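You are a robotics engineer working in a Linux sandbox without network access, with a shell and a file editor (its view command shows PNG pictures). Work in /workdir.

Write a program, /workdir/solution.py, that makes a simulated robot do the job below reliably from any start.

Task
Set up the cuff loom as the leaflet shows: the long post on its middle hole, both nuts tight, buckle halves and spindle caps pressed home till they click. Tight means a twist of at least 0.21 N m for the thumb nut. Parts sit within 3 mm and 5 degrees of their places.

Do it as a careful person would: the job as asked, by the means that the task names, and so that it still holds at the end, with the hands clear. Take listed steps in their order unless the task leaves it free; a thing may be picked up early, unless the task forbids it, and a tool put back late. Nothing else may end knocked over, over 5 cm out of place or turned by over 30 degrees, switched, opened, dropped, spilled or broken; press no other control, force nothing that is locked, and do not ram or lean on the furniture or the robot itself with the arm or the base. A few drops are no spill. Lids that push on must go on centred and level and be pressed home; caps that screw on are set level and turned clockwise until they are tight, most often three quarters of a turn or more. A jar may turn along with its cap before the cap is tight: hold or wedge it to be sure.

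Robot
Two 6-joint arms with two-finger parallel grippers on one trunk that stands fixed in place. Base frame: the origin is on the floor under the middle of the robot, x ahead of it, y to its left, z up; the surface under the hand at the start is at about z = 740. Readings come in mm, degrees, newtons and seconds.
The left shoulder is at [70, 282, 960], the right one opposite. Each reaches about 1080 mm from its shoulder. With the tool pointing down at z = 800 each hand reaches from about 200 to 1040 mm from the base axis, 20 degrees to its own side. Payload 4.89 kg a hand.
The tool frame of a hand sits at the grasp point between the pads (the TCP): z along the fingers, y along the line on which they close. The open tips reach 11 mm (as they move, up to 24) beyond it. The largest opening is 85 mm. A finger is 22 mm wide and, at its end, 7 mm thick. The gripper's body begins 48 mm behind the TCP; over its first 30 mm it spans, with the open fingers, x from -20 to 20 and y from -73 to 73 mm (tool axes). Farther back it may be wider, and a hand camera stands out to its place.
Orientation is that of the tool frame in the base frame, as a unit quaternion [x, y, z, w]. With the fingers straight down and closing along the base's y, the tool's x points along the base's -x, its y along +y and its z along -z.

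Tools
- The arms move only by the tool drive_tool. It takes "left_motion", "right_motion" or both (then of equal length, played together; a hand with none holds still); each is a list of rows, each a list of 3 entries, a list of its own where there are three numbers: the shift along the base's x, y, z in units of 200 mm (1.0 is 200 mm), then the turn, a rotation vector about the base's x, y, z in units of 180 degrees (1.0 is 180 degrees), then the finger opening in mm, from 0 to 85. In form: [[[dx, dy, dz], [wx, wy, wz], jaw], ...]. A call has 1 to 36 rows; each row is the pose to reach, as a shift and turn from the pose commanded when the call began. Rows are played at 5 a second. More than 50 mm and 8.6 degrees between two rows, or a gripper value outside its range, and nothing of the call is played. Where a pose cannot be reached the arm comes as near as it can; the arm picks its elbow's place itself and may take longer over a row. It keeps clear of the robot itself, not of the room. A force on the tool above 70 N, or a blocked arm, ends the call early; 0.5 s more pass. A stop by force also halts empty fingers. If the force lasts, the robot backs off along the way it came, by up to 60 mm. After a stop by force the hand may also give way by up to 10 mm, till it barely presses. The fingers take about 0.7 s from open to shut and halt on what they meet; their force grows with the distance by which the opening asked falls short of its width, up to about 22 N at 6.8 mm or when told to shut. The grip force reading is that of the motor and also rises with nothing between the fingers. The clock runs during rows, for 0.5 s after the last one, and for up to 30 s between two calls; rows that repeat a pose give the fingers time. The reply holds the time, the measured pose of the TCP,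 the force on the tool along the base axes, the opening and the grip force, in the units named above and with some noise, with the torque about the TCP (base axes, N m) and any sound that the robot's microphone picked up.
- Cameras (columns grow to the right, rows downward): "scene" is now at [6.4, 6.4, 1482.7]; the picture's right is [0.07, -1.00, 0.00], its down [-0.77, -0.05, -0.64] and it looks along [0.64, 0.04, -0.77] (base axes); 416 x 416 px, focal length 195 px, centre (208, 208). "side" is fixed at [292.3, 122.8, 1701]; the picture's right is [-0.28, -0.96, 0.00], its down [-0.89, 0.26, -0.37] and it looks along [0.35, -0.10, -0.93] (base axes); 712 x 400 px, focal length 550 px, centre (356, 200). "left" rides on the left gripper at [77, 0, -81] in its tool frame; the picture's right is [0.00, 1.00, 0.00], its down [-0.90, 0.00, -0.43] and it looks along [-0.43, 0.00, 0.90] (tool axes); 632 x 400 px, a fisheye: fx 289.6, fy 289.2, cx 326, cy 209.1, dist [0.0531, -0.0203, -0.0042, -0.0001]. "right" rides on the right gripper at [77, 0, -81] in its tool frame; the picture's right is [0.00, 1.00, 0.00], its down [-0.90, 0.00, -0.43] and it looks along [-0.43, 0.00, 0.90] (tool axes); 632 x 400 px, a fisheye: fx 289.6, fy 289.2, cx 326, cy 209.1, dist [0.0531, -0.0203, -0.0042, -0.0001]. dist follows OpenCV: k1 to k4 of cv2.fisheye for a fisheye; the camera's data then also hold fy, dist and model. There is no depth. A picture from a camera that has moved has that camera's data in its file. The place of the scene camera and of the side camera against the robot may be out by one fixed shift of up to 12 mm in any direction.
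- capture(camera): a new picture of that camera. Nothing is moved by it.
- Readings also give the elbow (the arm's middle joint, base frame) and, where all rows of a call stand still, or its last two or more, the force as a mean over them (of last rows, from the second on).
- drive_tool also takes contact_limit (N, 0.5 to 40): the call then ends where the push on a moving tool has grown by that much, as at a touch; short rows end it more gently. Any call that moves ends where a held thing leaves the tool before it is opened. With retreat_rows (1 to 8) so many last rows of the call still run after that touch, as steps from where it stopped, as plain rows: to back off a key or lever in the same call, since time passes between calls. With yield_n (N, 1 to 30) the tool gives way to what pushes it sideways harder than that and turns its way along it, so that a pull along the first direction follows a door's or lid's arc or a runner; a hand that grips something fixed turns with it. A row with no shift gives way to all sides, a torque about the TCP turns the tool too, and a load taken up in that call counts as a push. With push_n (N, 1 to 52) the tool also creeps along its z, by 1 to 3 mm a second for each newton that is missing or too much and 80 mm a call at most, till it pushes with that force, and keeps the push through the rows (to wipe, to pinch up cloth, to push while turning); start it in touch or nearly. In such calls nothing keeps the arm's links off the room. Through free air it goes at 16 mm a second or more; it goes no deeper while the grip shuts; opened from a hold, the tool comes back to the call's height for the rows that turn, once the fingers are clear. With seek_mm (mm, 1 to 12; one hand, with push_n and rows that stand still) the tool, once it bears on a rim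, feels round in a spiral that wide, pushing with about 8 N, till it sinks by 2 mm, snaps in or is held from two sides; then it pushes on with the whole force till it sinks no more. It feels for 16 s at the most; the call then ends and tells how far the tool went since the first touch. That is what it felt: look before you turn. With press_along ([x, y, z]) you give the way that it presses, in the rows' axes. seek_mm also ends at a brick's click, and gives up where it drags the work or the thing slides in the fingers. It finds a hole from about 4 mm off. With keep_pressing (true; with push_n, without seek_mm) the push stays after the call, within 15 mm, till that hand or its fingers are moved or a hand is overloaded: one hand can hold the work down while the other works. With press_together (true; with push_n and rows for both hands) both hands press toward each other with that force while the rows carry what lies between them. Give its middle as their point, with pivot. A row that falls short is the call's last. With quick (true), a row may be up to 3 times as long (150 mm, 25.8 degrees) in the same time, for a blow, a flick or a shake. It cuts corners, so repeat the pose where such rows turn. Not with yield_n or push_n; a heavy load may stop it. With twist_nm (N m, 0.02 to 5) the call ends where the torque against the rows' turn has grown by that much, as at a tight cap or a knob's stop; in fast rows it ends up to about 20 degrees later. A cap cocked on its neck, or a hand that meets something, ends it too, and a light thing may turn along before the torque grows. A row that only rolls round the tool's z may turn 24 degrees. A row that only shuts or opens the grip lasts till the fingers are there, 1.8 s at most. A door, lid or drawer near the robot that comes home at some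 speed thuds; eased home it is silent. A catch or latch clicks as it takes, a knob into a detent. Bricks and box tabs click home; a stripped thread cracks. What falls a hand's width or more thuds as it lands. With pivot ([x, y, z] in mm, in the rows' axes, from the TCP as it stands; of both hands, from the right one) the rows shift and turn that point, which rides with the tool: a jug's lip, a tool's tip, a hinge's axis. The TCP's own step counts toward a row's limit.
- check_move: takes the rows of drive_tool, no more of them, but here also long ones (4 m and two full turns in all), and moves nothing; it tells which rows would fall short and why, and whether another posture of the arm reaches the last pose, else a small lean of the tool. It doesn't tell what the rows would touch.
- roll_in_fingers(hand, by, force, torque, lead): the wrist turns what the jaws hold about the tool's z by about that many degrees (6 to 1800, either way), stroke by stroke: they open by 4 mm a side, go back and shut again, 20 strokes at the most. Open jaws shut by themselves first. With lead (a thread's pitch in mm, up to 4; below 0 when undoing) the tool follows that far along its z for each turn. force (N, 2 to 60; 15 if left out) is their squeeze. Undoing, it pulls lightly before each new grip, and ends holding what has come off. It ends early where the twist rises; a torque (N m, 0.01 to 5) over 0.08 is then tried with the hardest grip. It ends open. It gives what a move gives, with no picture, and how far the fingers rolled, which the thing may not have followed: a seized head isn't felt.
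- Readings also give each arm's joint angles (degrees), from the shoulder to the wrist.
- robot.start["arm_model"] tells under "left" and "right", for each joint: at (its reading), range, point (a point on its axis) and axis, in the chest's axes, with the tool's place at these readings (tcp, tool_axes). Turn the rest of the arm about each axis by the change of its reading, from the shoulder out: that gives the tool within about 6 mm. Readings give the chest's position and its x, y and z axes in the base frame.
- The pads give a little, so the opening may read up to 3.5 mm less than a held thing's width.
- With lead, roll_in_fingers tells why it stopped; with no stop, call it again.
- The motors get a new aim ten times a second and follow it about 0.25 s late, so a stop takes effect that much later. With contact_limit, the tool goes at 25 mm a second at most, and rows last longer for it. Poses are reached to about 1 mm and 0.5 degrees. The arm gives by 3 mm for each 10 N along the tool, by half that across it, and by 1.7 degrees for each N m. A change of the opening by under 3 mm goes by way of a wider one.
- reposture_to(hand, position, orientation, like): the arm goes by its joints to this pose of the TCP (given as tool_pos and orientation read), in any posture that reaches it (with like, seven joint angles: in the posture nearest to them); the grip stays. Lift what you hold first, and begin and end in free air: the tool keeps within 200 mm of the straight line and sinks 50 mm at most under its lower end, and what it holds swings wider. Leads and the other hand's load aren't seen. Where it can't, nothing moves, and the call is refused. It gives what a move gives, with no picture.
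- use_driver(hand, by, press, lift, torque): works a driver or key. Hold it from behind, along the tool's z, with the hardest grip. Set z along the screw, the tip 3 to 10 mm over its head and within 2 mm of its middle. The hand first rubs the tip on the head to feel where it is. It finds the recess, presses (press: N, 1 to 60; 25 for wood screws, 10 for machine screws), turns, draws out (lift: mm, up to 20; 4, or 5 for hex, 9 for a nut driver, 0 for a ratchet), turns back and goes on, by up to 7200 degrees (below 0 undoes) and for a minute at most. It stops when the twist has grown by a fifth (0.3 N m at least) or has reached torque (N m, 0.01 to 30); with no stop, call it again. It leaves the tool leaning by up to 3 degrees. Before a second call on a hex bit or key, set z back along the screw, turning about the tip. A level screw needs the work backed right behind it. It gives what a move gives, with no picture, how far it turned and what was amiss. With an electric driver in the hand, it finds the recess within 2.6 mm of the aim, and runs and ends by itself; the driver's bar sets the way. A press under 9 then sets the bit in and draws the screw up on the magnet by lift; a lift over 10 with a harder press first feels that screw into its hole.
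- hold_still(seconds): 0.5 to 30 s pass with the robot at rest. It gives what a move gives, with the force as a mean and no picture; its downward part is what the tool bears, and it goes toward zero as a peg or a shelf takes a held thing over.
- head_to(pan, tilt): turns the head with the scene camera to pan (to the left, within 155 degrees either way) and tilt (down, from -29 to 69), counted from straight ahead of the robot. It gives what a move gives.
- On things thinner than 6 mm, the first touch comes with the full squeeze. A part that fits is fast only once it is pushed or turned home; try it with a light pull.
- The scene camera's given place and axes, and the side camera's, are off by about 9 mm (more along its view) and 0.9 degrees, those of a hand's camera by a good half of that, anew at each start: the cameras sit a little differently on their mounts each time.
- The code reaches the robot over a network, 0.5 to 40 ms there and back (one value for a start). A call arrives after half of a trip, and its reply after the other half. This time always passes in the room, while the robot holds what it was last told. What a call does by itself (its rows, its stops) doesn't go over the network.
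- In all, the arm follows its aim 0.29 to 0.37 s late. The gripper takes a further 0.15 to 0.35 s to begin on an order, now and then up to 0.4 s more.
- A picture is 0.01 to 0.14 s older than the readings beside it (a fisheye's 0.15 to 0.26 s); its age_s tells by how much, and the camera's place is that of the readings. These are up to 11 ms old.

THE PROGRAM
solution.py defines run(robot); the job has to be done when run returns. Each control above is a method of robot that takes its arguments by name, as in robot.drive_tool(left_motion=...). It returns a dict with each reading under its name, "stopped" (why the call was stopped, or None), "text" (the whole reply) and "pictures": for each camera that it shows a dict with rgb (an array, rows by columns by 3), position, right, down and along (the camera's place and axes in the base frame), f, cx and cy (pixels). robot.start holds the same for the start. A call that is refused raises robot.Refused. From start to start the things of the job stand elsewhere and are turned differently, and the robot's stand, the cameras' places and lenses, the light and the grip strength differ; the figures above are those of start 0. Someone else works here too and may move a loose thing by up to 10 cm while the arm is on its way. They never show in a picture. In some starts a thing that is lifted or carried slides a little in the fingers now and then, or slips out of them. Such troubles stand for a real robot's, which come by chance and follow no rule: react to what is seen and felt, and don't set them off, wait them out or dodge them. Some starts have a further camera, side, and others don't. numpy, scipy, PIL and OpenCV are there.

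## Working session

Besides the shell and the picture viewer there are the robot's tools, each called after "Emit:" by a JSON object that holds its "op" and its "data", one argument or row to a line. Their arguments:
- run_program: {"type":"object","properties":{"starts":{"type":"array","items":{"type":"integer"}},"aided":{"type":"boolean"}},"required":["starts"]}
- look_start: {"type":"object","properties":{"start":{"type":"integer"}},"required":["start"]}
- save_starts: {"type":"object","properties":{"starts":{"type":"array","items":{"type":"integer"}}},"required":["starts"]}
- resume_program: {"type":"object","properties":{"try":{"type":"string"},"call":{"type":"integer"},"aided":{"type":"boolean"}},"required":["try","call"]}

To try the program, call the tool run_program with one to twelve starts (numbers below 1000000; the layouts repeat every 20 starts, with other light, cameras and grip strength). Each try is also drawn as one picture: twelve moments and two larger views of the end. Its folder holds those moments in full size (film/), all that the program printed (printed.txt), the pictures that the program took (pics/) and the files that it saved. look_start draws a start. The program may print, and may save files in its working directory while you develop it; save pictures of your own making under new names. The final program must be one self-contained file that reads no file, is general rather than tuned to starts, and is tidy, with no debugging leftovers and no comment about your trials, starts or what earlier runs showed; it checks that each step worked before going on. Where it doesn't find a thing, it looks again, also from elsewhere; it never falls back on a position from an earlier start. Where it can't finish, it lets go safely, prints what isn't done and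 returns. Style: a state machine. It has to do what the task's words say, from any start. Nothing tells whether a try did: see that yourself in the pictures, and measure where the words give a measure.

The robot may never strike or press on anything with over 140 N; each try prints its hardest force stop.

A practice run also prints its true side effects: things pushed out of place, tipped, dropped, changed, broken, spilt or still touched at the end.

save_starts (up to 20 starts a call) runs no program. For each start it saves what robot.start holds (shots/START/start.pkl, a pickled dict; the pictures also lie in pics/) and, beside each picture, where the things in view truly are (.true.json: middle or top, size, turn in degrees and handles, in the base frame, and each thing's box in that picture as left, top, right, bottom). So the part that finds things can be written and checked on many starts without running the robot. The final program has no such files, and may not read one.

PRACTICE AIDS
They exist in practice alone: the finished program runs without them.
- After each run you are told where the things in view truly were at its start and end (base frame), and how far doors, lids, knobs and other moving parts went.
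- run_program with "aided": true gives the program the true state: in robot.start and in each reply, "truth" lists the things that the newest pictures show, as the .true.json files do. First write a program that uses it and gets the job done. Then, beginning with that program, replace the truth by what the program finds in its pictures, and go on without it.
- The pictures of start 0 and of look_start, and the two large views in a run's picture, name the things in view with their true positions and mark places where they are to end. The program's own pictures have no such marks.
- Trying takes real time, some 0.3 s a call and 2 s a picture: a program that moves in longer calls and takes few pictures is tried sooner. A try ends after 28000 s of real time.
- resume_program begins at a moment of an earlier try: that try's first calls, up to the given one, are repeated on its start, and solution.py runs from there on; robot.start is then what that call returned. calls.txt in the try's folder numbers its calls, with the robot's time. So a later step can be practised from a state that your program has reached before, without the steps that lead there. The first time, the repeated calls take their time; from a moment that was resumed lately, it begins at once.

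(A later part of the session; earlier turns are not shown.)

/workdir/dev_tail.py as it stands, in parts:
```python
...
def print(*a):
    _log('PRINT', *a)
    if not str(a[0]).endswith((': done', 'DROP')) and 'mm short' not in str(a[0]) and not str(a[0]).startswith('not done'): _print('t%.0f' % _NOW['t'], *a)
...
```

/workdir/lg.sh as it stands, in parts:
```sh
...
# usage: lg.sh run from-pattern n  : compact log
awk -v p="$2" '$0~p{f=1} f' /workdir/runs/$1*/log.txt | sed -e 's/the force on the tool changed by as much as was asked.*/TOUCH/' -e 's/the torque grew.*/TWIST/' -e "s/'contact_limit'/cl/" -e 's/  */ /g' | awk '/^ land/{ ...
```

```bash
cd /workdir && awk '/STATE locate buckle tongue/{f=1} f' runs/023_start74/log.txt | grep -v ' land \[[^g]*$' | sed 's/the commanded pose.*//; s/the force on the tool changed by as much as was asked/FORCE/' | cut -c1-230 | head -110
```

```text
STATE locate buckle tongue t520
     taking cost 3.3 left [ 507.41 -206.78  765.37] yaw 2.7 tilt 180.0 w 34 50.0 pen 0.0
   #141 r t526 [ 428.1 -540.  1000.2] yaw 179.8 tilt 0.3 F [ 1.   0.4 -0.1] Tz -0.01 w 45.3 j6 -38.1 
   #142 l t534 [ 506.7 -207.8  866.3] yaw 2.7 tilt 0.3 F [ 0.4 -0.7  0.1] Tz 0.0 w 66.2 j6 -132.7 
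   #143 capture pic 23
     settle locate buckle tongue merit 0.91 [ 493.64 -207.11  740.  ] yaw -177.3 tilt 0.0 moved [-0.78  0.28  0.  ] truth-est [ 0.91  0.08 -0.3 ] tilt 90
     settle locate buckle tongue merit 0.91 [ 493.64 -207.11  740.  ] yaw -177.3 tilt 0.0 moved [-0.9   0.27  0.  ] truth-est [ 0.91  0.08 -0.3 ] tilt 90
STATE pick buckle tongue t534
     taking cost 3.3 left [ 506.63 -206.49  765.37] yaw 2.7 tilt 180.0 w 34 50.0 pen 0.0
   #144 l t536 [ 505.6 -207.1  866.4] yaw 2.7 tilt 0.3 F [ 0.6 -0.8  0.1] Tz -0.03 w 49.9 j6 -132.7 
   #145 l t542 [ 504.3 -204.9  763.4] yaw 2.7 tilt 0.3 F [-0.4 -0.4  1.3] Tz 0.0 w 49.7 j6 -132.7 {'contact_limit': 4.0}
   #146 l t544 [ 504.2 -204.8  763.3] yaw 2.7 tilt 0.2 F [0.5 0.  0.6] Tz 0.03 w 34.1 j6 -132.8 
   #147 l t546 [ 505.3 -206.7  864.1] yaw 2.7 tilt 0.2 F [ 0.   0.6 -0.6] Tz 0.01 w 34.1 j6 -132.7 
STATE carry buckle tongue t546
   #148 l t554 [504.8 206.6 864.2] yaw -88.1 tilt 0.3 F [-0.4  0.5  0.5] Tz -0.03 w 34.1 j6 102.0 
        land [0.27 0.51 0.44] gap [ -1.11 -12.08 -34.52]
   #149 l t556 [517.1 206.7 863.4] yaw -87.7 tilt 0.5 F [ 0.5 -0.1  0. ] Tz 0.0 w 34.1 j6 102.1 
        land [0.05 0.58 0.01] gap [ -0.79   0.02 -33.82]
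STATE aim buckle tongue t556
   #150 capture pic 24
     settle measure_held buckle tongue merit 0.64 [516.86 216.33 839.81] yaw 92.2 tilt 0.4 moved [ 0.18 -1.17 -0.35] truth-est [ 0.12  0.16 -0.11] tilt 88
     held merit 0.64 change [ 1.17 -0.13  0.34] [ 0.   -0.    0.06] truth-est [ 0.12  0.16 -0.11] tilt 88
     bed share 0.73 [520.51  98.6  740.  ] yaw -88.2 tilt 0.0 moved [0.09 0.38 0.  ]
     settle measure short post merit 0.41 [516.5  239.49 758.  ] yaw -88.1 tilt 0.0 moved [-0.01 -0.26  0.  ] truth-est [ 0.06 -0.11 -0.55] tilt 90
STATE approach buckle tongue t556
   #151 l t558 [517.2 172.9 863.3] yaw -87.9 tilt 0.2 F [ 0.  -0.4 -0.6] Tz -0.01 w 34.1 j6 105.6 
        land [-1.17 -0.39 -0.11] gap [ 34.38  -1.47 -33.18]
   #152 l t561 [518.5 178.3 831. ] yaw -87.9 tilt 0.3 F [-0.7  0.  -0.4] Tz -0.01 w 34.1 j6 105.0 {'contact_limit': 4.0}
        land [ 0.07 -0.46  0.71] gap [28.98  0.01 -0.97]
STATE feel buckle tongue t561
   #153 l t563 [518.6 189.4 830. ] yaw -87.9 tilt 0.4 F [ 1.  -0.7  1.8] Tz -0.02 w 34.1 j6 103.8 {'contact_limit': 4.0}
        land [0.47 0.29 0.49] gap [17.87  0.46 -0.02]
STATE press buckle tongue t563
   #154 l t566 [517.9 206.5 830.9] yaw -87.6 tilt 0.4 F [ -1.4 -15.3   2. ] Tz 0.23 w 34.1 j6 101.8 {'contact_limit': 16}
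        land [ 0.42 -4.98  1.27] gap [ 1.    0.13 -0.45]
   #155 l t568 [517.8 213.3 831. ] yaw -87.7 tilt 0.4 F [  1.1 -14.2   1.5] Tz 0.2 w 34.1 j6 100.9 {'contact_limit': 16}
        land [ 0.47 -3.87  1.23] gap [-5.8   0.41 -0.55]
   #156 l t570 [517.4 217.8 831.1] yaw -87.6 tilt 0.5 F [  3.3 -15.   -0.4] Tz 0.18 w 34.1 j6 100.4 {'contact_limit': 16}
        land [ 0.27 -4.05  1.11] gap [-10.29   0.04  -0.6 ]
PRINT buckle tongue: stopped -10.3 mm short of its place
STATE withdraw buckle tongue t570
   #157 l t574 [518.1 181.2 829.8] yaw -87.9 tilt 0.2 F [ 0.   0.  -0.7] Tz -0.02 w 34.1 j6 104.7 
        land [-0.34  0.52 -0.19] gap [26.12 -0.29  0.32]
   #158 l t575 [518.1 184.  864.8] yaw -87.9 tilt 0.3 F [-1.2 -0.1 -0.7] Tz -0.03 w 34.1 j6 104.4 
        land [-0.18 -0.01 -0.21] gap [ 23.27  -0.2  -34.77]
STATE carry buckle tongue t575
   #159 l t577 [518.1 204.5 863.1] yaw -87.9 tilt 0.2 F [ 0.   0.3 -0.4] Tz 0.04 w 34.1 j6 102.1 
        land [ 0.56 -2.39 -0.48] gap [  2.83   0.48 -32.98]
STATE aim buckle tongue t577
   #160 capture pic 25
     settle measure_held buckle tongue merit 0.65 [517.88 214.33 839.12] yaw 92.1 tilt 0.0 moved [-0.01  0.33 -0.34] truth-est [0.1  0.13 0.58] tilt 88
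     held merit 0.65 change [-0.33 -0.01  0.34] [-0.    0.   -0.01] truth-est [0.1  0.13 0.58] tilt 88
     bed share 0.65 [520.21 100.22 740.  ] yaw -88.4 tilt 0.0 moved [-0.31  1.62  0.  ]
     settle measure short post merit 0.01 [515.93 241.95 758.  ] yaw -88.6 tilt 0.0 moved [-0.65  0.82  0.  ] truth-est [ 0.48  8.43 -0.55] tilt 90
STATE approach buckle tongue t577
   #161 l t579 [517.5 173.  860.7] yaw -88.7 tilt 0.2 F [-0.6  0.1 -0.2] Tz 0.02 w 34.1 j6 104.7 
        land [-0.09  0.01 -0.06] gap [ 36.54   0.09 -30.05]
   #162 l t582 [518.3 181.3 832.4] yaw -88.7 tilt 0.4 F [0.1 0.1 0. ] Tz 0.02 w 34.1 j6 104.0 {'contact_limit': 4.0}
        land [0.84 0.3  1.63] gap [28.09  1.07 -2.09]
STATE feel buckle tongue t582
   #163 l t584 [516.5 190.  830. ] yaw -88.7 tilt 0.4 F [-0.2 -0.3 -0.8] Tz 0.01 w 34.1 j6 103.0 {'contact_limit': 4.0}
        land [ 0.11 -0.47  0.73] gap [19.34 -0.51  0.31]
STATE press buckle tongue t584
   #164 l t588 [516.4 215.3 830. ] yaw -88.7 tilt 0.3 F [ 2.5 -0.5 -0.2] Tz -0.02 w 34.1 j6 100.1 {'contact_limit': 16}
        land [0.58 0.41 0.61] gap [-5.93  0.04  0.36]
   #165 l t590 [516.2 217.1 830.3] yaw -88.9 tilt 0.0 F [ 2.8 -7.5  0.9] Tz -0.13 w 34.1 j6 99.5 {'contact_limit': 16}
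        land [ 0.49 -2.54  0.81] gap [-7.63 -0.02  0.25]
   #166 l t592 [515.6 220.  831. ] yaw -89.2 tilt 0.5 F [  1.3 -17.3   2.1] Tz -0.25 w 34.1 j6 98.7 {'contact_limit': 16}
        land [ 0.04 -4.33  1.38] gap [-10.39  -0.31  -0.16]
PRINT buckle tongue: stopped -10.4 mm short of its place
STATE withdraw buckle tongue t592
   #167 l t595 [516.7 183.  829.4] yaw -88.5 tilt 0.3 F [0.5 0.3 0. ] Tz 0.0 w 34.1 j6 104.0 
        land [ 0.11  0.04 -0.19] gap [26.37 -0.55  0.96]
   #168 l t597 [517.6 182.7 863.7] yaw -88.5 tilt 0.3 F [-1.  -0.1 -1. ] Tz -0.01 w 34.1 j6 104.0 
        land [ 0.84 -0.22 -0.29] gap [ 26.69   0.34 -33.34]
STATE carry buckle tongue t597
   #169 l t599 [517.2 208.7 863.8] yaw -88.5 tilt 0.3 F [ 0.4  0.2 -0.3] Tz 0.03 w 34.1 j6 101.0 
        land [ 0.51 -0.62 -0.17] gap [  0.69   0.58 -33.44]
STATE aim buckle tongue t599
   #170 capture pic 26
     settle measure_held buckle tongue merit 0.68 [517.09 218.72 839.7 ] yaw 91.5 tilt 0.2 moved [ 0.    0.12 -0.15] truth-est [-0.11 -0.25  0.01] tilt 88
     held merit 0.68 change [-0.12 -0.01  0.16] [-0.    0.   -0.04] truth-est [-0.11 -0.25  0.01] tilt 88
     bed share 0.67 [519.88 100.12 740.  ] yaw -88.4 tilt 0.0 moved [-0.33 -0.1   0.  ]
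     settle measure short post merit 0.00 [515.63 241.84 758.  ] yaw -88.6 tilt 0.0 moved [0. 0. 0.] truth-est [-0.22 11.54 -0.55] tilt 90
STATE approach buckle tongue t599
   #171 l t601 [518.4 176.1 863.7] yaw -88.5 tilt 0.3 F [-0.2 -0.3  1.1] Tz 0.0 w 34.1 j6 104.7 
        land [ 1.08  0.74 -0.18] gap [ 33.09   1.27 -33.18]
   #172 l t604 [516.5 180.5 831.2] yaw -88.5 tilt 0.4 F [ 0.8  0.  -0.6] Tz -0.01 w 34.1 j6 104.3 {'contact_limit': 4.0}
        land [-0.4  -0.19  0.45] gap [28.62 -0.54 -0.73]
STATE feel buckle tongue t604
   #173 l t606 [516.4 190.9 830.3] yaw -88.5 tilt 0.4 F [0.3 0.3 0.5] Tz -0.03 w 34.1 j6 103.1 {'contact_limit': 4.0}
        land [-0.57  0.18  0.14] gap [18.22 -0.39  0.17]
STATE press buckle tongue t606
   #174 l t610 [516.1 214.9 830.6] yaw -88.5 tilt 0.3 F [ 1.4 -0.7 -0.8] Tz -0.03 w 34.1 j6 100.3 {'contact_limit': 16}
        land [-0.22  0.8   0.34] gap [-5.75 -0.07 -0.08]
   #175 l t611 [516.4 219.5 830.5] yaw -88.5 tilt 0.2 F [-0.6 -3.5 -1.4] Tz 0.0 w 34.1 j6 99.7 {'contact_limit': 16}
        land [0.16 0.26 0.14] gap [-10.29   0.34   0.11]
   #176 l t613 [516.1 220.2 831.4] yaw -88.8 tilt 0.4 F [  1.9 -14.1  -2.3] Tz -0.09 w 34.1 j6 99.1 {'contact_limit': 16}
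        land [ 0.02 -3.75  0.78] gap [-10.82   0.23  -0.45]
PRINT buckle tongue: stopped -10.8 mm short of its place
STATE withdraw buckle tongue t613
   #177 l t617 [517.1 182.8 830.7] yaw -88.5 tilt 0.3 F [0.9 0.  0. ] Tz 0.01 w 34.1 j6 104.0 
        land [0.02 0.56 0.06] gap [26.36  0.14 -0.18]
   #178 l t618 [517.1 184.6 864. ] yaw -88.5 tilt 0.4 F [-0.3 -0.2 -0.2] Tz 0.01 w 34.1 j6 103.8 
        land [ 0.01  2.   -0.13] gap [ 24.54   0.16 -33.53]
STATE carry buckle tongue t618
   #179 l t620 [515.1 209.5 862.8] yaw -88.5 tilt 0.2 F [0.  1.1 1. ] Tz 0.01 w 34.1 j6 100.9 
        land [-1.01  0.27 -1.09] gap [ -0.33  -1.2  -32.19]
STATE aim buckle tongue t620
   #180 capture pic 27
```

```bash
cd /workdir && awk '/#180 capture/{f=1} /STATE locate buckle socket/{f=0} f' runs/023_start74/log.txt | grep -v ' land \[[^g]*$' | sed 's/the commanded pose.*//; s/the force on the tool changed by as much as was asked/FORCE/' | grep -v 'settle candidates' | cut -c1-200 | awk 'NR>14' | head -150
```

```text
   #184 l t631 [516.7 213.8 830.5] yaw -88.5 tilt 0.2 F [-0.7  0.5 -0.3] Tz 0.01 w 34.1 j6 100.4 {'contact_limit': 16}
        land [ 0.33  0.48 -0.17] gap [-4.81  0.67  0.24]
   #185 l t633 [517.  218.1 830.1] yaw -88.5 tilt 0.2 F [-1.3  0.  -0.2] Tz 0.04 w 34.1 j6 99.9 {'contact_limit': 16}
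        land [ 0.61 -0.19 -0.49] gap [-9.1   1.08  0.64]
   #186 l t635 [516.6 220.1 831. ] yaw -88.2 tilt 0.3 F [ -2.9 -10.7   0.8] Tz 0.16 w 34.1 j6 99.5 {'contact_limit': 16}
        land [ 0.21 -2.95  0.38] gap [-10.96   0.53   0.03]
PRINT buckle tongue: stopped -11.0 mm short of its place
STATE withdraw buckle tongue t635
   #187 l t638 [518.8 182.7 830.7] yaw -88.5 tilt 0.2 F [ 0.1  0.4 -0.6] Tz 0.0 w 34.1 j6 103.9 
        land [1.18 1.37 0.04] gap [26.33  2.02  0.04]
   #188 l t640 [518.5 182.5 865.8] yaw -88.5 tilt 0.2 F [-1.4  0.6  0.6] Tz 0.01 w 34.1 j6 103.9 
        land [0.72 1.01 1.32] gap [ 26.52   1.71 -35.06]
PRINT buckle tongue: it doesn't go on
STATE recover buckle tongue t640
   #189 l hold_still t641 [518.5 182.4 865.8] yaw -88.5 tilt 0.2 F [-0.6  0.6 -0.9] Tz 0.02 w 34.1 j6 103.9 {'seconds': 0.5}
   #190 l t642 [518.5 182.4 865.8] yaw -88.5 tilt 0.2 F [-0.1  0.2 -0.4] Tz -0.04 w 34.1 j6 103.9 
        land [-0.08  0.08 -0.25] gap [ 26.62   1.71 -35.06]
STATE set_down buckle tongue t642
   #191 l t647 [352.7  -9.4 861.9] yaw -119.9 tilt 0.1 F [ 0.1 -0.7 -0.2] Tz 0.02 w 34.1 j6 100.8 
   #192 capture pic 28
     settle measure_held buckle tongue merit 0.84 [358.    -0.57 837.52] yaw 60.1 tilt 0.2 moved [ 0.14  0.29 -0.08] truth-est [-0.78 -1.06  1.18] tilt 88
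     held merit 0.84 change [-0.32  0.03  0.08] [-0.    0.    0.02] truth-est [-0.78 -1.06  1.18] tilt 88
   #193 l t654 [356.5  -7.6 763.8] yaw -119.9 tilt 0.1 F [-0.1 -0.2  1.3] Tz -0.02 w 34.1 j6 100.4 {'contact_limit': 3} | stopped in row 31 (left hand): FORCE; 
   #194 l t656 [356.4  -7.6 763.7] yaw -119.9 tilt 0.1 F [-0.5  0.2 -1.1] Tz -0.01 w 56.2 j6 100.4 
   #195 l t658 [355.8  -8.7 889.8] yaw -119.9 tilt 0.1 F [-0.5 -0.3  0.2] Tz 0.0 w 56.2 j6 100.5 
STATE search buckle tongue t658
   #196 l t664 [368.2  -7.4 925.3] yaw 120.0 tilt 0.1 F [0.1 0.2 0.8] Tz -0.01 w 84.7 j6 -20.6 
   #197 capture pic 29
   #198 l t667 [383.    0.5 924.3] yaw 179.9 tilt 0.1 F [0.2 0.5 0.6] Tz -0.01 w 84.7 j6 37.7 
   #199 capture pic 30
   #200 l t671 [366.4  10.4 925.6] yaw -120.3 tilt 0.1 F [ 0.   0.6 -0.7] Tz 0.03 w 84.7 j6 97.9 
   #201 capture pic 31
     bed share 0.75 [518.56 102.96 740.  ] yaw -88.7 tilt 0.0 moved [-1.15  2.95  0.  ]
     standing buckle tongue 0.91 [361.  -0. 746.] t0;
     candidates buckle tongue 0.91 [361.  -0. 746.] t0; buckle tongue 0.09 [515. 222. 809.] t0; truth-est [ 0.03  0.16 -0.3 ] tilt 90
STATE choose buckle tongue t671
STATE locate buckle tongue t671
     taking cost 0.8 left [354.71 -11.04 765.37] yaw -119.9 tilt 180.0 w 34 50.0 pen 0.0
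   #202 l t675 [356.2 -12.  866.7] yaw -120.1 tilt 0.1 F [-0.6 -0.5  0.2] Tz 0.02 w 66.1 j6 100.7 
   #203 capture pic 32
     settle locate buckle tongue merit 0.93 [361.39   0.61 740.  ] yaw 60.1 tilt 0.0 moved [0.19 0.38 0.  ] truth-est [-0.17 -0.22 -0.3 ] tilt 90
     settle locate buckle tongue merit 0.93 [361.39   0.61 740.  ] yaw 60.1 tilt 0.0 moved [0.54 0.94 0.  ] truth-est [-0.17 -0.22 -0.3 ] tilt 90
STATE pick buckle tongue t675
     taking cost 0.8 left [354.92 -10.66 765.37] yaw -119.9 tilt 180.0 w 34 50.0 pen 0.0
   #204 l t677 [355.9 -11.4 866.2] yaw -120.1 tilt 0.1 F [ 0.3 -0.2  0.5] Tz 0.0 w 49.7 j6 100.7 
   #205 l t683 [354.8 -10.8 766.7] yaw -120.1 tilt 0.1 F [-0.5 -0.4 -0.4] Tz -0.01 w 49.7 j6 100.7 {'contact_limit': 4.0}
   #206 l t685 [354.8 -10.8 766.7] yaw -119.9 tilt 0.1 F [-0.7 -0.1 -0.5] Tz 0.0 w 34.1 j6 100.9 
   #207 l t687 [355.3  -9.3 867.4] yaw -119.9 tilt 0.1 F [-0.5 -0.2  0.3] Tz 0.02 w 34.1 j6 100.7 
STATE carry buckle tongue t687
   #208 l t692 [517.1 208.4 864.2] yaw -88.7 tilt 0.2 F [-0.2  0.3 -0.4] Tz 0.0 w 34.1 j6 100.7 
        land [ 1.23 -0.36 -2.14] gap [  0.48   1.3  -30.96]
STATE aim buckle tongue t692
   #209 capture pic 33
     settle measure_held buckle tongue merit 0.68 [516.81 221.29 837.75] yaw 91.2 tilt 0.2 moved [ 0.09 -0.25  0.26] truth-est [ 0.16  0.15 -0.05] tilt 90
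     held merit 0.68 change [ 0.25 -0.08 -0.26] [-0.   -0.    0.05] truth-est [ 0.16  0.15 -0.05] tilt 90
     bed share 0.66 [518.65 104.29 740.  ] yaw -88.9 tilt 0.0 moved [0.09 1.33 0.  ]
     settle measure short post merit 0.06 [514.94 246.73 758.  ] yaw -89.3 tilt 0.0 moved [-0.44  0.69  0.  ] truth-est [ 0.26  6.64 -0.55] tilt 90
STATE approach buckle tongue t692
   #210 l t694 [516.4 175.3 867.1] yaw -89.2 tilt 0.2 F [0.3 0.1 0.6] Tz 0.0 w 34.1 j6 103.9 
        land [ 0.59 -1.54  0.67] gap [ 35.84   0.57 -34.13]
   #211 l t696 [516.1 183.7 832.6] yaw -89.2 tilt 0.2 F [-0.7  0.1  0.4] Tz -0.01 w 34.1 j6 103.0 {'contact_limit': 4.0}
        land [ 0.37  0.93 -0.27] gap [27.44  0.37  0.37]
STATE feel buckle tongue t696
   #212 l t699 [515.1 192.1 833.1] yaw -89.2 tilt 0.2 F [ 0.9 -0.1 -0.5] Tz 0.0 w 34.1 j6 102.1 {'contact_limit': 4.0}
        land [-0.17  0.23 -0.08] gap [19.03 -0.53 -0.13]
STATE press buckle tongue t699
   #213 l t702 [515.5 216.2 832.8] yaw -89.4 tilt 0.3 F [ 4.7 -3.7 -1.4] Tz -0.08 w 34.1 j6 99.1 {'contact_limit': 16}
        land [ 0.55  0.18 -0.39] gap [-4.98  0.35  0.33]
   #214 l t704 [516.2 217.2 832.5] yaw -89.0 tilt 0.4 F [  6.4 -14.1  -0.7] Tz 0.16 w 34.1 j6 99.3 {'contact_limit': 16} | heard: snap
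        land [ 1.26 -3.56 -0.62] gap [-5.94  0.88  0.68]
STATE release buckle tongue t704
   #215 l t706 [516.2 217.1 832.5] yaw -88.9 tilt 0.3 F [ 0.1 -0.6  0.1] Tz -0.01 w 50.4 j6 99.4 
   #216 l t709 [514.8 221.4 903.5] yaw -89.4 tilt 0.4 F [ 0.4 -0.9  0.4] Tz 0.01 w 50.4 j6 98.7 
STATE check buckle tongue t709
   #217 capture pic 34
     settle measure buckle tongue merit 0.33 [515.94 224.02 806.5 ] yaw 91.0 tilt 0.0 moved [ 0.73 -0.01  0.  ] truth-est [ 0.05  5.43 -0.8 ] tilt 90
PRINT buckle tongue: the part isn't in its place
STATE recover buckle tongue t709
   #218 l hold_still t710 [514.9 221.4 903.5] yaw -89.4 tilt 0.4 F [ 0.1  0.3 -1. ] Tz 0.0 w 50.4 j6 98.7 {'seconds': 0.5}
   #219 l t711 [514.8 221.4 903.5] yaw -89.4 tilt 0.4 F [-0.5  0.2  0.6] Tz 0.0 w 62.4 j6 98.6 
   #220 l t712 [514.9 221.4 903.5] yaw -89.4 tilt 0.4 F [-0.6 -0.1  0.1] Tz 0.02 w 62.4 j6 98.7 
STATE search buckle tongue t712
   #221 l t718 [520.8 213.7 925.3] yaw 120.4 tilt 0.2 F [ 0.5 -0.5 -1.3] Tz 0.0 w 85.2 j6 -50.9 
   #222 capture pic 35
   #223 l t722 [536.  223.  926.2] yaw 180.0 tilt 0.3 F [ 0.5 -0.2  0.6] Tz 0.01 w 85.2 j6 7.5 
   #224 capture pic 36
   #225 l t725 [519.8 232.5 925.3] yaw -119.8 tilt 0.2 F [-0.3 -0.7  0. ] Tz 0.0 w 85.2 j6 66.8 
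   #226 capture pic 37
     bed share 0.67 [519.25 104.8  740.  ] yaw -88.5 tilt 0.0 moved [0.6  0.52 0.  ]
     standing
     candidates buckle tongue 0.68 [516. 229. 813.] t0; buckle tongue 0.30 [512. 214. 836.] t40; truth-est [ 0.14 -0.33 -1.07] tilt 90
STATE search buckle tongue t725
   #227 l t741 [ 601.9  149.6 1029.1] yaw 89.8 tilt 0.3 F [ 0.1 -0.2  0.3] Tz 0.02 w 85.2 j6 -76.3 
   #228 capture pic 38
   #229 l t745 [ 599.1  436.6 1030.9] yaw 89.8 tilt 0.3 F [0.1 0.4 0.9] Tz 0.03 w 85.2 j6 -106.2 
   #230 capture pic 39
   #231 l t750 [429.8 543.9 999.9] yaw -179.9 tilt 0.3 F [-0.2  0.8  0.3] Tz 0.03 w 85.2 j6 -38.5 
   #232 r t755 [ 599.1 -150.1 1029.4] yaw -90.2 tilt 0.2 F [-0.5 -0.4  1. ] Tz 0.04 w 85.0 j6 -75.9 
   #233 capture pic 40
   #234 r t759 [ 596.1 -439.2 1030.3] yaw -90.2 tilt 0.2 F [ 0.8  0.7 -0.7] Tz 0.02 w 85.0 j6 -106.2 
   #235 capture pic 41
     bed share 0.73 [518.15 112.3  740.  ] yaw -88.6 tilt 0.0 moved [-1.1   7.49  0.  ]
     standing
     candidates buckle tongue 0.70 [515. 224. 809.] t89; buckle tongue 0.32 [523. 237. 838.] t35; truth-est [1.14 4.57 3.4 ] tilt 90
STATE search buckle tongue t759
   #236 r t771 [ 432.2 -540.  1001.8] yaw -179.8 tilt 0.3 F [0.5 0.1 0.4] Tz -0.04 w 85.0 j6 -38.1 
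   #237 l t776 [515.8 213.4 925.6] yaw 90.3 tilt 0.1 F [-0.1 -0.3 -0.9] Tz 0.0 w 85.2 j6 -80.9 
   #238 capture pic 42
   #239 l t781 [480.9 224.1 925.5] yaw -179.8 tilt 0.3 F [ 1.1 -0.1 -0.3] Tz 0.01 w 85.2 j6 8.3 
   #240 capture pic 43
   #241 l t785 [515.9 232.5 925.3] yaw -90.2 tilt 0.3 F [ 0.  -0.4  0.5] Tz -0.01 w 85.2 j6 96.5 
   #242 capture pic 44
     bed share 0.80 [518.59 112.13 740.  ] yaw -88.6 tilt 0.0 moved [ 0.44 -0.17  0.  ]
     standing buckle tongue 0.18 [555. 215. 746.] t0;
     candidates buckle tongue 0.75 [516. 230. 813.] t0; buckle tongue 0.34 [516. 211. 833.] t46; buckle tongue 0.18 [516. 227. 786.] t82; buckle tongue -0.12 [555. 215. 746.] t0; truth-est [-0.13 -0.5
STATE choose buckle tongue t785
STATE locate buckle tongue t785
     taking cost 5.8 left [516.38 217.1  831.94] yaw -88.7 tilt 179.6 w 34 50.0 pen 0.0
   #243 l t796 [516.7 217.  905.2] yaw -88.7 tilt 0.3 F [ 0.1 -1.2  0. ] Tz -0.02 w 66.2 j6 99.8 
   #244 capture pic 45
     settle locate buckle tongue merit 0.78 [516.34 229.78 806.48] yaw 90.8 tilt 0.4 moved [ 0.2  -0.15  0.  ] truth-est [-0.33 -0.37 -0.79] tilt 90
     settle locate buckle tongue merit 0.78 [516.35 229.78 806.48] yaw 90.8 tilt 0.4 moved [0.11 4.23 0.  ] truth-est [-0.35 -0.37 -0.79] tilt 90
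STATE pick buckle tongue t796
     taking cost 5.8 left [516.5  216.95 831.94] yaw -89.2 tilt 179.6 w 34 50.0 pen 0.0
   #245 l t797 [516.7 216.9 904.1] yaw -89.2 tilt 0.5 F [-0.1  0.1  0. ] Tz -0.01 w 50.4 j6 99.0 
   #246 l t802 [516.5 217.7 831.5] yaw -89.2 tilt 0.5 F [0.2 0.3 0.6] Tz -0.02 w 50.4 j6 99.0 {'contact_limit': 4.0}
   #247 l t804 [516.3 217.7 831.5] yaw -89.2 tilt 0.4 F [-1.7 -0.8  0.1] Tz 0.0 w 33.9 j6 99.0 
STATE press buckle tongue t804
   #248 l t806 [516.6 219.6 831.5] yaw -89.4 tilt 0.7 F [0.5 4.1 0.2] Tz -0.07 w 33.9 j6 98.5 {'contact_limit': 16} | stopped in row 7 (left hand): FORCE; 
        land [ 0.12  0.62 -0.23] gap [0.28 2.04 0.37]
   #249 l t808 [516.6 219.6 831.5] yaw -89.4 tilt 0.9 F [  5.  -14.1   0.2] Tz 0.0 w 33.9 j6 98.3 {'contact_limit': 16}
        land [ 0.29 -4.28 -0.2 ] gap [0.33 2.04 0.47]
   #250 l t809 [515.5 224.4 831.5] yaw -89.2 tilt 1.3 F [  0.2 -13.9  -0.6] Tz -0.01 w 33.9 j6 97.6 {'contact_limit': 16}
        land [-0.61 -4.4  -0.2 ] gap [-4.35  0.95  0.73]
PRINT buckle tongue: stopped -4.4 mm short of its place
STATE withdraw buckle tongue t809
   #251 l t813 [517.7 193.5 831. ] yaw -89.2 tilt 0.7 F [ 0.2 -0.9 -0.4] Tz -0.02 w 33.9 j6 101.6  | heard: pop
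        land [ 0.85  0.02 -0.61] gap [26.39  2.6   0.87]
   #252 l t814 [517.1 194.4 864.5] yaw -89.2 tilt 0.7 F [-0.6 -0.5 -0.9] Tz 0.01 w 33.9 j6 101.5 
        land [ 0.2   0.77 -0.54] gap [ 25.48   2.01 -32.63]
STATE carry buckle tongue t814
   #253 l t816 [515.  218.3 865.8] yaw -89.2 tilt 0.2 F [ 0.5 -0.4 -0.3] Tz 0.0 w 33.9 j6 99.0 
        land [ 0.19 -1.13  0.72] gap [  1.36   0.29 -34.28]
STATE aim buckle tongue t816
   #254 capture pic 46
     settle measure_held buckle tongue merit 0.67 [514.81 230.02 841.  ] yaw 90.8 tilt 0.1 moved [-0.02 -0.46  0.16] truth-est [ 0.19  0.41 -0.3 ] tilt 91
     held merit 0.67 change [ 0.46  0.03 -0.16] [ 0.    0.   -0.02] truth-est [ 0.19  0.41 -0.3 ] tilt 91
     bed share 0.70 [518.73 110.52 740.  ] yaw -88.6 tilt 0.0 moved [ 0.13 -1.61  0.  ]
     settle measure short post merit 0.08 [514.34 252.95 758.  ] yaw -89.0 tilt 0.0 moved [0. 0. 0.] truth-est [ 0.94  7.43 -0.55] tilt 90
STATE approach buckle tongue t816
```

```bash
cd /workdir && for d in runs/020_* runs/022_* runs/023_*; do awk -v d=${d#runs/} '/^STATE press buckle/{f=1;printf "%s %s: ", d, $4; next} /^STATE/{if(f)print ""; f=0} f&&/#/{match($0,/F \[[^]]*\] Tz [-0-9.]*/); printf "%s %s ", substr($0,RSTART,RLENGTH), ($0~/snap/?"SNAP":"") ($0~/stopped/?"stop":"")} f&&/gap/{match($0,/gap.*/); printf "%s; ", substr($0,RSTART,RLENGTH)}' $d/log.txt; done | tr -s ' ' | cut -c1-220 | grep -v start74
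```

```text
020_start54 tongue: F [ 0. 1. -1.2] Tz -0.24 SNAPstop gap [-0.4 -0.12 0.74]; 
020_start54 socket: F [0.7 0.9 0.4] Tz -0.05 SNAPstop gap [ 1.5 0.08 -0.43]; 
020_start55 tongue: F [-0.9 -1.6 0.5] Tz 0.01 SNAPstop gap [0.8 0.16 0.79]; 
020_start55 socket: F [-1.1 15.8 -0.8] Tz 0.04 SNAP gap [ 0.37 -0.02 0.55]; 
020_start56 tongue: F [ 1.8 -14.1 -0.7] Tz 0.18 SNAP gap [0.18 0.08 0.76]; 
020_start56 socket: F [-5.5 13.9 1.5] Tz -0.11 SNAP gap [ 0.33 -0.11 0. ]; 
020_start58 tongue: F [ 0.2 -1.8 -0.3] Tz -0.01 SNAPstop gap [1.01 0.05 0.18]; 
020_start58 socket: F [-0.6 11.5 2.2] Tz -0.02 SNAP gap [ 0.62 -0. 0.23]; 
020_start59 tongue: F [ 0.3 -1.3 -0.9] Tz 0.02 SNAPstop gap [-0.34 0.32 1.1 ]; 
020_start59 socket: F [ 0.2 11.6 -2.4] Tz 0.07 SNAP gap [0.17 0.66 0.85]; 
022_start71 tongue: F [ 0. -1.7 0. ] Tz 0.02 SNAPstop gap [0.89 0.06 0.57]; 
022_start71 socket: F [ 1.8 0.2 -0.9] Tz -0.04 SNAPstop gap [-0.23 0.07 0.36]; 
022_start72 tongue: F [0.1 0.5 0.4] Tz 0.01 SNAPstop gap [0.49 0.08 0.36]; 
022_start73 tongue: F [ 1. 0.6 -0.1] Tz -0.01 SNAPstop gap [ 0.28 -0.02 0.24]; 
022_start73 socket: F [0.6 1. 0.6] Tz -0.14 SNAPstop gap [1.19 0.12 0.77]; 
022_start77 tongue: F [-1.3 0.5 0.3] Tz -0.01 SNAPstop gap [ 0.95 -0.39 0.89]; 
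022_start77 socket: F [13.8 -0.6 -2.6] Tz -0.04 SNAP gap [-0.7 0.36 0.35]; 
023_start68 tongue: F [-0.4 -0.2 -0.5] Tz -0.03 SNAPstop gap [-0.11 0.43 0.72]; 
023_start68 socket: F [-0.4 2.2 0.1] Tz -0.07 SNAPstop gap [ 0.47 -0.18 0.75]; 
023_start69 tongue: F [ 1. -1.8 0.1] Tz 0.15 SNAPstop gap [0.86 0.31 0.64]; 
023_start69 socket: F [-0.6 2. 0.1] Tz 0.01 SNAPstop gap [0.51 0.31 0.67]; 
023_start70 tongue: F [ 1.4 2.5 -0.6] Tz -0.05 SNAPstop gap [-0.41 -0.19 0.52]; 
023_start70 socket: F [-2.5 14.9 2.9] Tz 0.01 SNAP gap [0.31 0.05 0.65]; 
023_start72 tongue: F [ 0.3 -0.7 0. ] Tz 0.01 SNAPstop gap [1.04 0.48 0.37]; 
023_start72 socket: F [-0.6 1.8 -0.2] Tz 0.04 SNAPstop gap [0.49 0.1 0.1 ]; 
023_start76 tongue: F [0.2 0.2 1. ] Tz -0.04 SNAPstop gap [ 1.24 -0.26 0.62]; 
023_start76 socket: F [-4.2 13.5 3.9] Tz -0.01 SNAP gap [ 0.09 0.24 -0.05]; 
023_start78 tongue: F [-0.4 -1.4 -0.3] Tz -0.01 SNAPstop gap [0.71 0.29 0.21]; 
023_start78 socket: F [-3.3 14.1 2.4] Tz -0.02 SNAP gap [ 0.5 -0.42 0.2 ]; 
023_start79 tongue: F [0.7 0.3 0.1] Tz -0.04 SNAPstop gap [0.26 0.17 0.43]; 
023_start79 socket: F [-0.3 -1.4 -1.1] Tz 0.06 SNAPstop gap [ 0.13 -0.28 0.19]; 
023_start80 tongue: F [-0.8 -0.7 0.9] Tz -0.05 SNAPstop gap [ 0.51 -0.32 1.01]; 
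023_start80 socket: F [1. 0.8 0.5] Tz -0.07 SNAPstop gap [ 0.57 -0.14 0.58]; 
```

```bash
cd /workdir && f(){ awk "/PRINT $2/{f=1} f&&/PRINT.*: done/{exit} f" runs/023_start$1/log.txt | grep -v ' land \|#[0-9]* [lr] \|bed share\|settle candidates\|capture pic\|STATE choose' | cut -c1-250 | head -$3; echo; }; f 68 'nut of the short post: the part slipped' 32; f 79 'nut of the long post: the part slipped' 26;  f 79 'green bobbin: the part slipped' 20
```

```text
PRINT nut of the short post: the part slipped out of the fingers
STATE recover nut of the short post t193
STATE search nut of the short post t196
     standing thumb nut 0.93 [592. 266. 747.] t0; thumb nut 0.49 [264. 458. 748.] t180;
     candidates thumb nut 0.93 [592. 266. 747.] t0; thumb nut 0.36 [264. 458. 748.] t180; thumb nut 0.03 [522. 135. 782.] t0; truth-est [ 0.59  0.71 -0.5 ] tilt 0
STATE locate nut of the short post t207
     taking cost 1.4 left [592.41 266.29 770.77] yaw 180.0 tilt 180.0 w 29.5 45.5 pen 0.0
     settle locate thumb nut merit 0.90 [592.44 266.5  740.  ] yaw -0.1 tilt 0.0 moved [0.03 0.21 0.  ] truth-est [ 0.56  0.5  -0.5 ] tilt 0
     settle locate thumb nut merit 0.90 [592.45 266.49 740.  ] yaw 1.1 tilt 0.0 moved [-0.61 -0.02  0.  ] truth-est [ 0.55  0.51 -0.5 ] tilt 0
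STATE pick nut of the short post t212
     taking cost 1.4 left [592.44 266.5  770.77] yaw 180.0 tilt 180.0 w 29.5 45.5 pen 0.0
PRINT nut of the short post: the fingers closed to 0 mm, not on the part
STATE recover nut of the short post t221
STATE search nut of the short post t225
     standing thumb nut 0.89 [663. 238. 747.] t0; thumb nut 0.47 [263. 459. 748.] t180;
     candidates thumb nut 0.84 [663. 238. 747.] t0; thumb nut 0.35 [263. 459. 748.] t180; thumb nut 0.04 [523. 135. 783.] t0; thumb nut 0.00 [592. 266. 747.] t0; truth-est [-0.11  0.12 -0.5 ] tilt 0
STATE search nut of the short post t236
     standing thumb nut 0.91 [663. 238. 748.] t0;
     candidates thumb nut 0.86 [663. 238. 748.] t0; thumb nut 0.05 [523. 136. 781.] t0; thumb nut 0.00 [592. 266. 747.] t0; truth-est [-0.21  0.03 -0.5 ] tilt 0
STATE locate nut of the short post t258
     taking cost 1.5 left [663.21 237.97 770.77] yaw 180.0 tilt 180.0 w 29.5 45.5 pen 0.0
     settle locate thumb nut merit 0.89 [662.5 238.  740. ] yaw -0.5 tilt 0.0 moved [-0.72  0.03  0.  ] truth-est [ 0.5  0.  -0.5] tilt 0
     settle locate thumb nut merit 0.89 [662.5 238.  740. ] yaw -0.5 tilt 0.0 moved [-0.69 -0.1   0.  ] truth-est [ 0.5  0.  -0.5] tilt 0
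STATE pick nut of the short post t263
     taking cost 1.5 left [662.5  238.   770.77] yaw 180.0 tilt 180.0 w 29.5 45.5 pen 0.0
STATE carry nut of the short post t274
STATE aim nut of the short post t279
     settle measure_held thumb nut merit 0.95 [522.72  91.73 839.92] yaw -89.8 tilt 0.2 moved [0.02 0.11 0.12] truth-est [ 0.28 -0.7  -0.42] tilt 1
     held merit 0.95 change [ 0.11  0.02 -0.12] [-0. -0.  0.] truth-est [ 0.28 -0.7  -0.42] tilt 1
STATE approach nut of the short post t279
STATE feel nut of the short post t284
STATE press nut of the short post t286

PRINT nut of the long post: the part slipped out of the fingers
STATE recover nut of the long post t374
STATE search nut of the long post t377
     standing thumb nut 0.54 [ 652. -561.  748.] t180; thumb nut 0.51 [ 464. -170.  748.] t180;
     candidates thumb nut 0.94 [ 465. -171.  753.] t87; thumb nut 0.46 [ 652. -561.  748.] t180; thumb nut 0.13 [ 510. -431.  755.] t80; thumb nut 0.09 [ 646. -542.  755.] t92; truth-est [ 0.6  -0.07  0.88] tilt 90
STATE locate nut of the long post t390
     taking cost 32.9 right [ 448.7  -169.35  768.88] yaw 174.6 tilt 148.5 w 29.5 45.5 pen 10.2
     settle locate thumb nut merit 0.87 [ 473.7  -172.02  752.66] yaw 174.7 tilt 86.5 moved [ 0.85 -0.39  0.  ] truth-est [-0.25  0.32  0.88] tilt 90
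     settle locate thumb nut merit 0.87 [ 473.7  -172.03  752.66] yaw 174.6 tilt 86.5 moved [-0.32  0.1   0.  ] truth-est [-0.25  0.33  0.88] tilt 90
STATE pick nut of the long post t410
     taking cost 34.2 right [ 451.04 -169.91  768.79] yaw 174.7 tilt 148.5 w 29.5 45.5 pen 10.2
STATE set_down nut of the long post t423
     settle measure_held thumb nut merit 0.89 [340.25  19.76 842.5 ] yaw -40.1 tilt 0.9 moved [ 1.47 -1.23  2.1 ] truth-est [ 0.65  0.3  -2.  ] tilt 7
     held merit 0.89 change [2.83 0.   0.32] [-0.  0.  0.] truth-est [ 0.65  0.3  -2.  ] tilt 7
STATE search nut of the long post t446
     standing thumb nut 0.90 [ 645. -545.  748.] t180; thumb nut 0.90 [341.  20. 748.] t0;
     candidates thumb nut 0.90 [342.  20. 746.] t1; thumb nut 0.47 [ 645. -545.  748.] t180; thumb nut 0.19 [ 522. -215.  777.] t0; truth-est [0.43 0.06 0.56] tilt 0
STATE locate nut of the long post t463
     taking cost 1.4 right [341.73  19.72 769.71] yaw -173.7 tilt 179.3 w 29.5 45.5 pen 0.0
     settle locate thumb nut merit 0.90 [341.92  19.97 738.94] yaw -53.1 tilt 0.7 moved [ 0.4  -0.04  0.  ] truth-est [0.03 0.1  0.56] tilt 0
     settle locate thumb nut merit 0.90 [341.92  19.97 738.94] yaw -53.4 tilt 0.7 moved [-0.38  0.12  0.  ] truth-est [0.02 0.1  0.56] tilt 0
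STATE pick nut of the long post t468
     taking cost 1.4 right [342.14  19.68 769.71] yaw -173.4 tilt 179.3 w 29.5 45.5 pen 0.0
STATE carry nut of the long post t480
STATE aim nut of the long post t485
     settle measure_held thumb nut merit 0.92 [ 523.24 -171.2   839.99] yaw 89.9 tilt 0.2 moved [-0.06 -0.44  0.33] truth-est [-0.24 -0.83  0.51] tilt 1

PRINT green bobbin: the part slipped out of the fingers
STATE recover green bobbin t811
STATE search green bobbin t815
     standing green bobbin 0.57 [ 402. -262.  762.] t0;
     candidates green bobbin 0.32 [ 402. -262.  762.] t0; green bobbin 0.01 [597. -96. 782.] t0; green bobbin 0.00 [419. -64. 763.] t0; truth-est [1.66 2.87 2.  ] tilt 90
STATE search green bobbin t825
     standing green bobbin 0.65 [ 403. -259.  762.] t0;
     candidates green bobbin 0.80 [ 405. -260.  766.] t86; green bobbin 0.00 [597. -96. 784.] t0; green bobbin 0.00 [419. -64. 762.] t0; truth-est [-0.82  1.13 -1.89] tilt 90
STATE search green bobbin t853
     standing green bobbin 0.62 [ 404. -260.  762.] t0;
     candidates green bobbin 0.77 [ 405. -259.  763.] t88; green bobbin 0.03 [597. -96. 781.] t0; green bobbin 0.00 [419. -64. 762.] t0; truth-est [-0.68  0.47  0.72] tilt 90
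STATE locate green bobbin t872
     taking cost 40.0 right [ 416.85 -257.97  779.6 ] yaw -173.0 tilt 121.5 w 45 61 pen 12.9
     settle locate green bobbin merit 0.95 [ 382.38 -261.83  762.7 ] yaw 7.5 tilt 88.5 moved [-0.5   0.51  0.  ] truth-est [-0.18 -0.04  0.72] tilt 90
     settle locate green bobbin merit 0.95 [ 382.38 -261.83  762.7 ] yaw 7.5 tilt 88.5 moved [0.01 0.12 0.  ] truth-est [-0.18 -0.04  0.72] tilt 90
STATE pick green bobbin t886
     taking cost 40.0 right [ 416.33 -257.36  779.6 ] yaw -172.5 tilt 121.5 w 45 61 pen 12.9
STATE set_down green bobbin t900
     settle measure_held green bobbin merit 0.61 [359.67  -1.6  838.51] yaw 20.0 tilt 0.3 moved [-0.92 -0.33 -0.84] truth-est [-0.66 -0.3   0.49] tilt 177
     held merit 0.63 change [1.47 0.03 0.22] [-0.    2.47  0.02] truth-est [-0.47 -0.26  0.58] tilt 177
```

```bash
cd /workdir && grep -h 'settle measure ' runs/02[023]_*/log.txt | sed -E 's/.*settle measure (.*) merit ([0-9.]+).*/\1 \2/' | python3 -c "
import sys,collections,numpy as np
d=collections.defaultdict(list)
for l in sys.stdin: k,m=l.rsplit(' ',1);d[k].append(float(m))
for k,v in d.items(): print(k,sorted(v))
"; grep -h 'held merit' runs/02[023]_*/log.txt | awk '{print $3}' | sort -n | head -30 | tr '\n' ' '
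```

```text
short post [0.0, 0.0, 0.01, 0.06, 0.08, 0.41, 0.45, 0.47, 0.47, 0.47, 0.48, 0.48, 0.53, 0.56, 0.59, 0.6, 0.6, 0.63, 0.64, 0.66, 0.66, 0.69, 0.74, 0.76, 0.78, 0.78, 0.78, 0.78, 0.8, 0.8, 0.8, 0.81, 0.81, 0.82, 0.82, 0.83, 0.83, 0.84, 0.85, 0.85, 0.85, 0.86, 0.86, 0.87, 0.88, 0.88, 0.89, 0.89, 0.9, 0.9]
long post [0.1, 0.13, 0.14, 0.14, 0.14, 0.15, 0.16, 0.17, 0.17, 0.19, 0.22, 0.7, 0.71, 0.71, 0.71, 0.73, 0.74, 0.75, 0.81, 0.82, 0.82, 0.83, 0.84, 0.85, 0.86, 0.86, 0.86, 0.86, 0.86, 0.87, 0.87, 0.87, 0.88, 0.88, 0.88, 0.89, 0.89, 0.9, 0.9, 0.9, 0.91, 0.91, 0.91]
thumb nut [0.73, 0.77, 0.77, 0.78, 0.78, 0.79, 0.79, 0.81, 0.81, 0.81, 0.81, 0.81, 0.81, 0.82, 0.83, 0.83, 0.83, 0.84, 0.84, 0.84, 0.85, 0.85, 0.86, 0.86, 0.86, 0.86, 0.86, 0.86, 0.86, 0.86, 0.86, 0.86, 0.86, 0.87, 0.87, 0.87, 0.87, 0.87, 0.87, 0.87, 0.9]
buckle tongue [0.32, 0.33, 0.76, 0.76, 0.77, 0.78, 0.78, 0.79, 0.79, 0.79, 0.8, 0.8, 0.8, 0.81, 0.81, 0.86, 0.87, 0.87, 0.89, 0.9, 0.9]
buckle socket [0.84, 0.87, 0.91, 0.92, 0.92, 0.92, 0.93, 0.93, 0.93, 0.93, 0.93, 0.94, 0.94, 0.94, 0.94, 0.95, 0.95, 0.96]
spindle [0.43, 0.44, 0.46, 0.46, 0.47, 0.47, 0.47, 0.49, 0.49, 0.5, 0.5, 0.5, 0.51, 0.51, 0.51, 0.53, 0.53, 0.53, 0.53, 0.54, 0.56, 0.57, 0.59, 0.6, 0.6, 0.62, 0.63, 0.63, 0.63, 0.66, 0.66, 0.67, 0.69, 0.71, 0.71, 0.71, 0.75, 0.75, 0.75, 0.75, 0.75, 0.76, 0.76, 0.76, 0.77, 0.77, 0.77, 0.77, 0.77, 0.78, 0.78, 0.79, 0.79, 0.79, 0.79, 0.79, 0.8, 0.8, 0.8, 0.8, 0.81, 0.81, 0.81, 0.81, 0.81, 0.81, 0.82, 0.82, 0.82, 0.82, 0.83, 0.83, 0.83, 0.83, 0.83, 0.83, 0.84, 0.84, 0.85, 0.85, 0.85, 0.85, 0.86, 0.86, 0.86, 0.86, 0.87, 0.87, 0.87, 0.87, 0.87, 0.87, 0.88, 0.88, 0.88, 0.89]
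orange bobbin [0.96, 0.96, 0.96, 0.96, 0.96, 0.96, 0.96, 0.96, 0.96, 0.96, 0.96, 0.97, 0.97, 0.97, 0.97, 0.97]
green bobbin [0.85, 0.88, 0.89, 0.9, 0.91, 0.92, 0.92, 0.92, 0.93, 0.93, 0.93, 0.93, 0.94, 0.94, 0.94, 0.95]
spindle cap [0.67, 0.68, 0.69, 0.7, 0.71, 0.71, 0.71, 0.72, 0.72, 0.72, 0.73, 0.74, 0.74, 0.75, 0.76, 0.76, 0.77, 0.81, 0.84, 0.9, 0.9, 0.92, 0.92, 0.93, 0.93, 0.94, 0.94, 0.94, 0.95, 0.95, 0.95, 0.95]
0.61 0.63 0.63 0.64 0.65 0.66 0.67 0.67 0.67 0.67 0.67 0.68 0.68 0.68 0.68 0.68 0.68 0.69 0.69 0.70 0.70 0.71 0.72 0.72 0.72 0.72 0.72 0.72 0.73 0.73 
```

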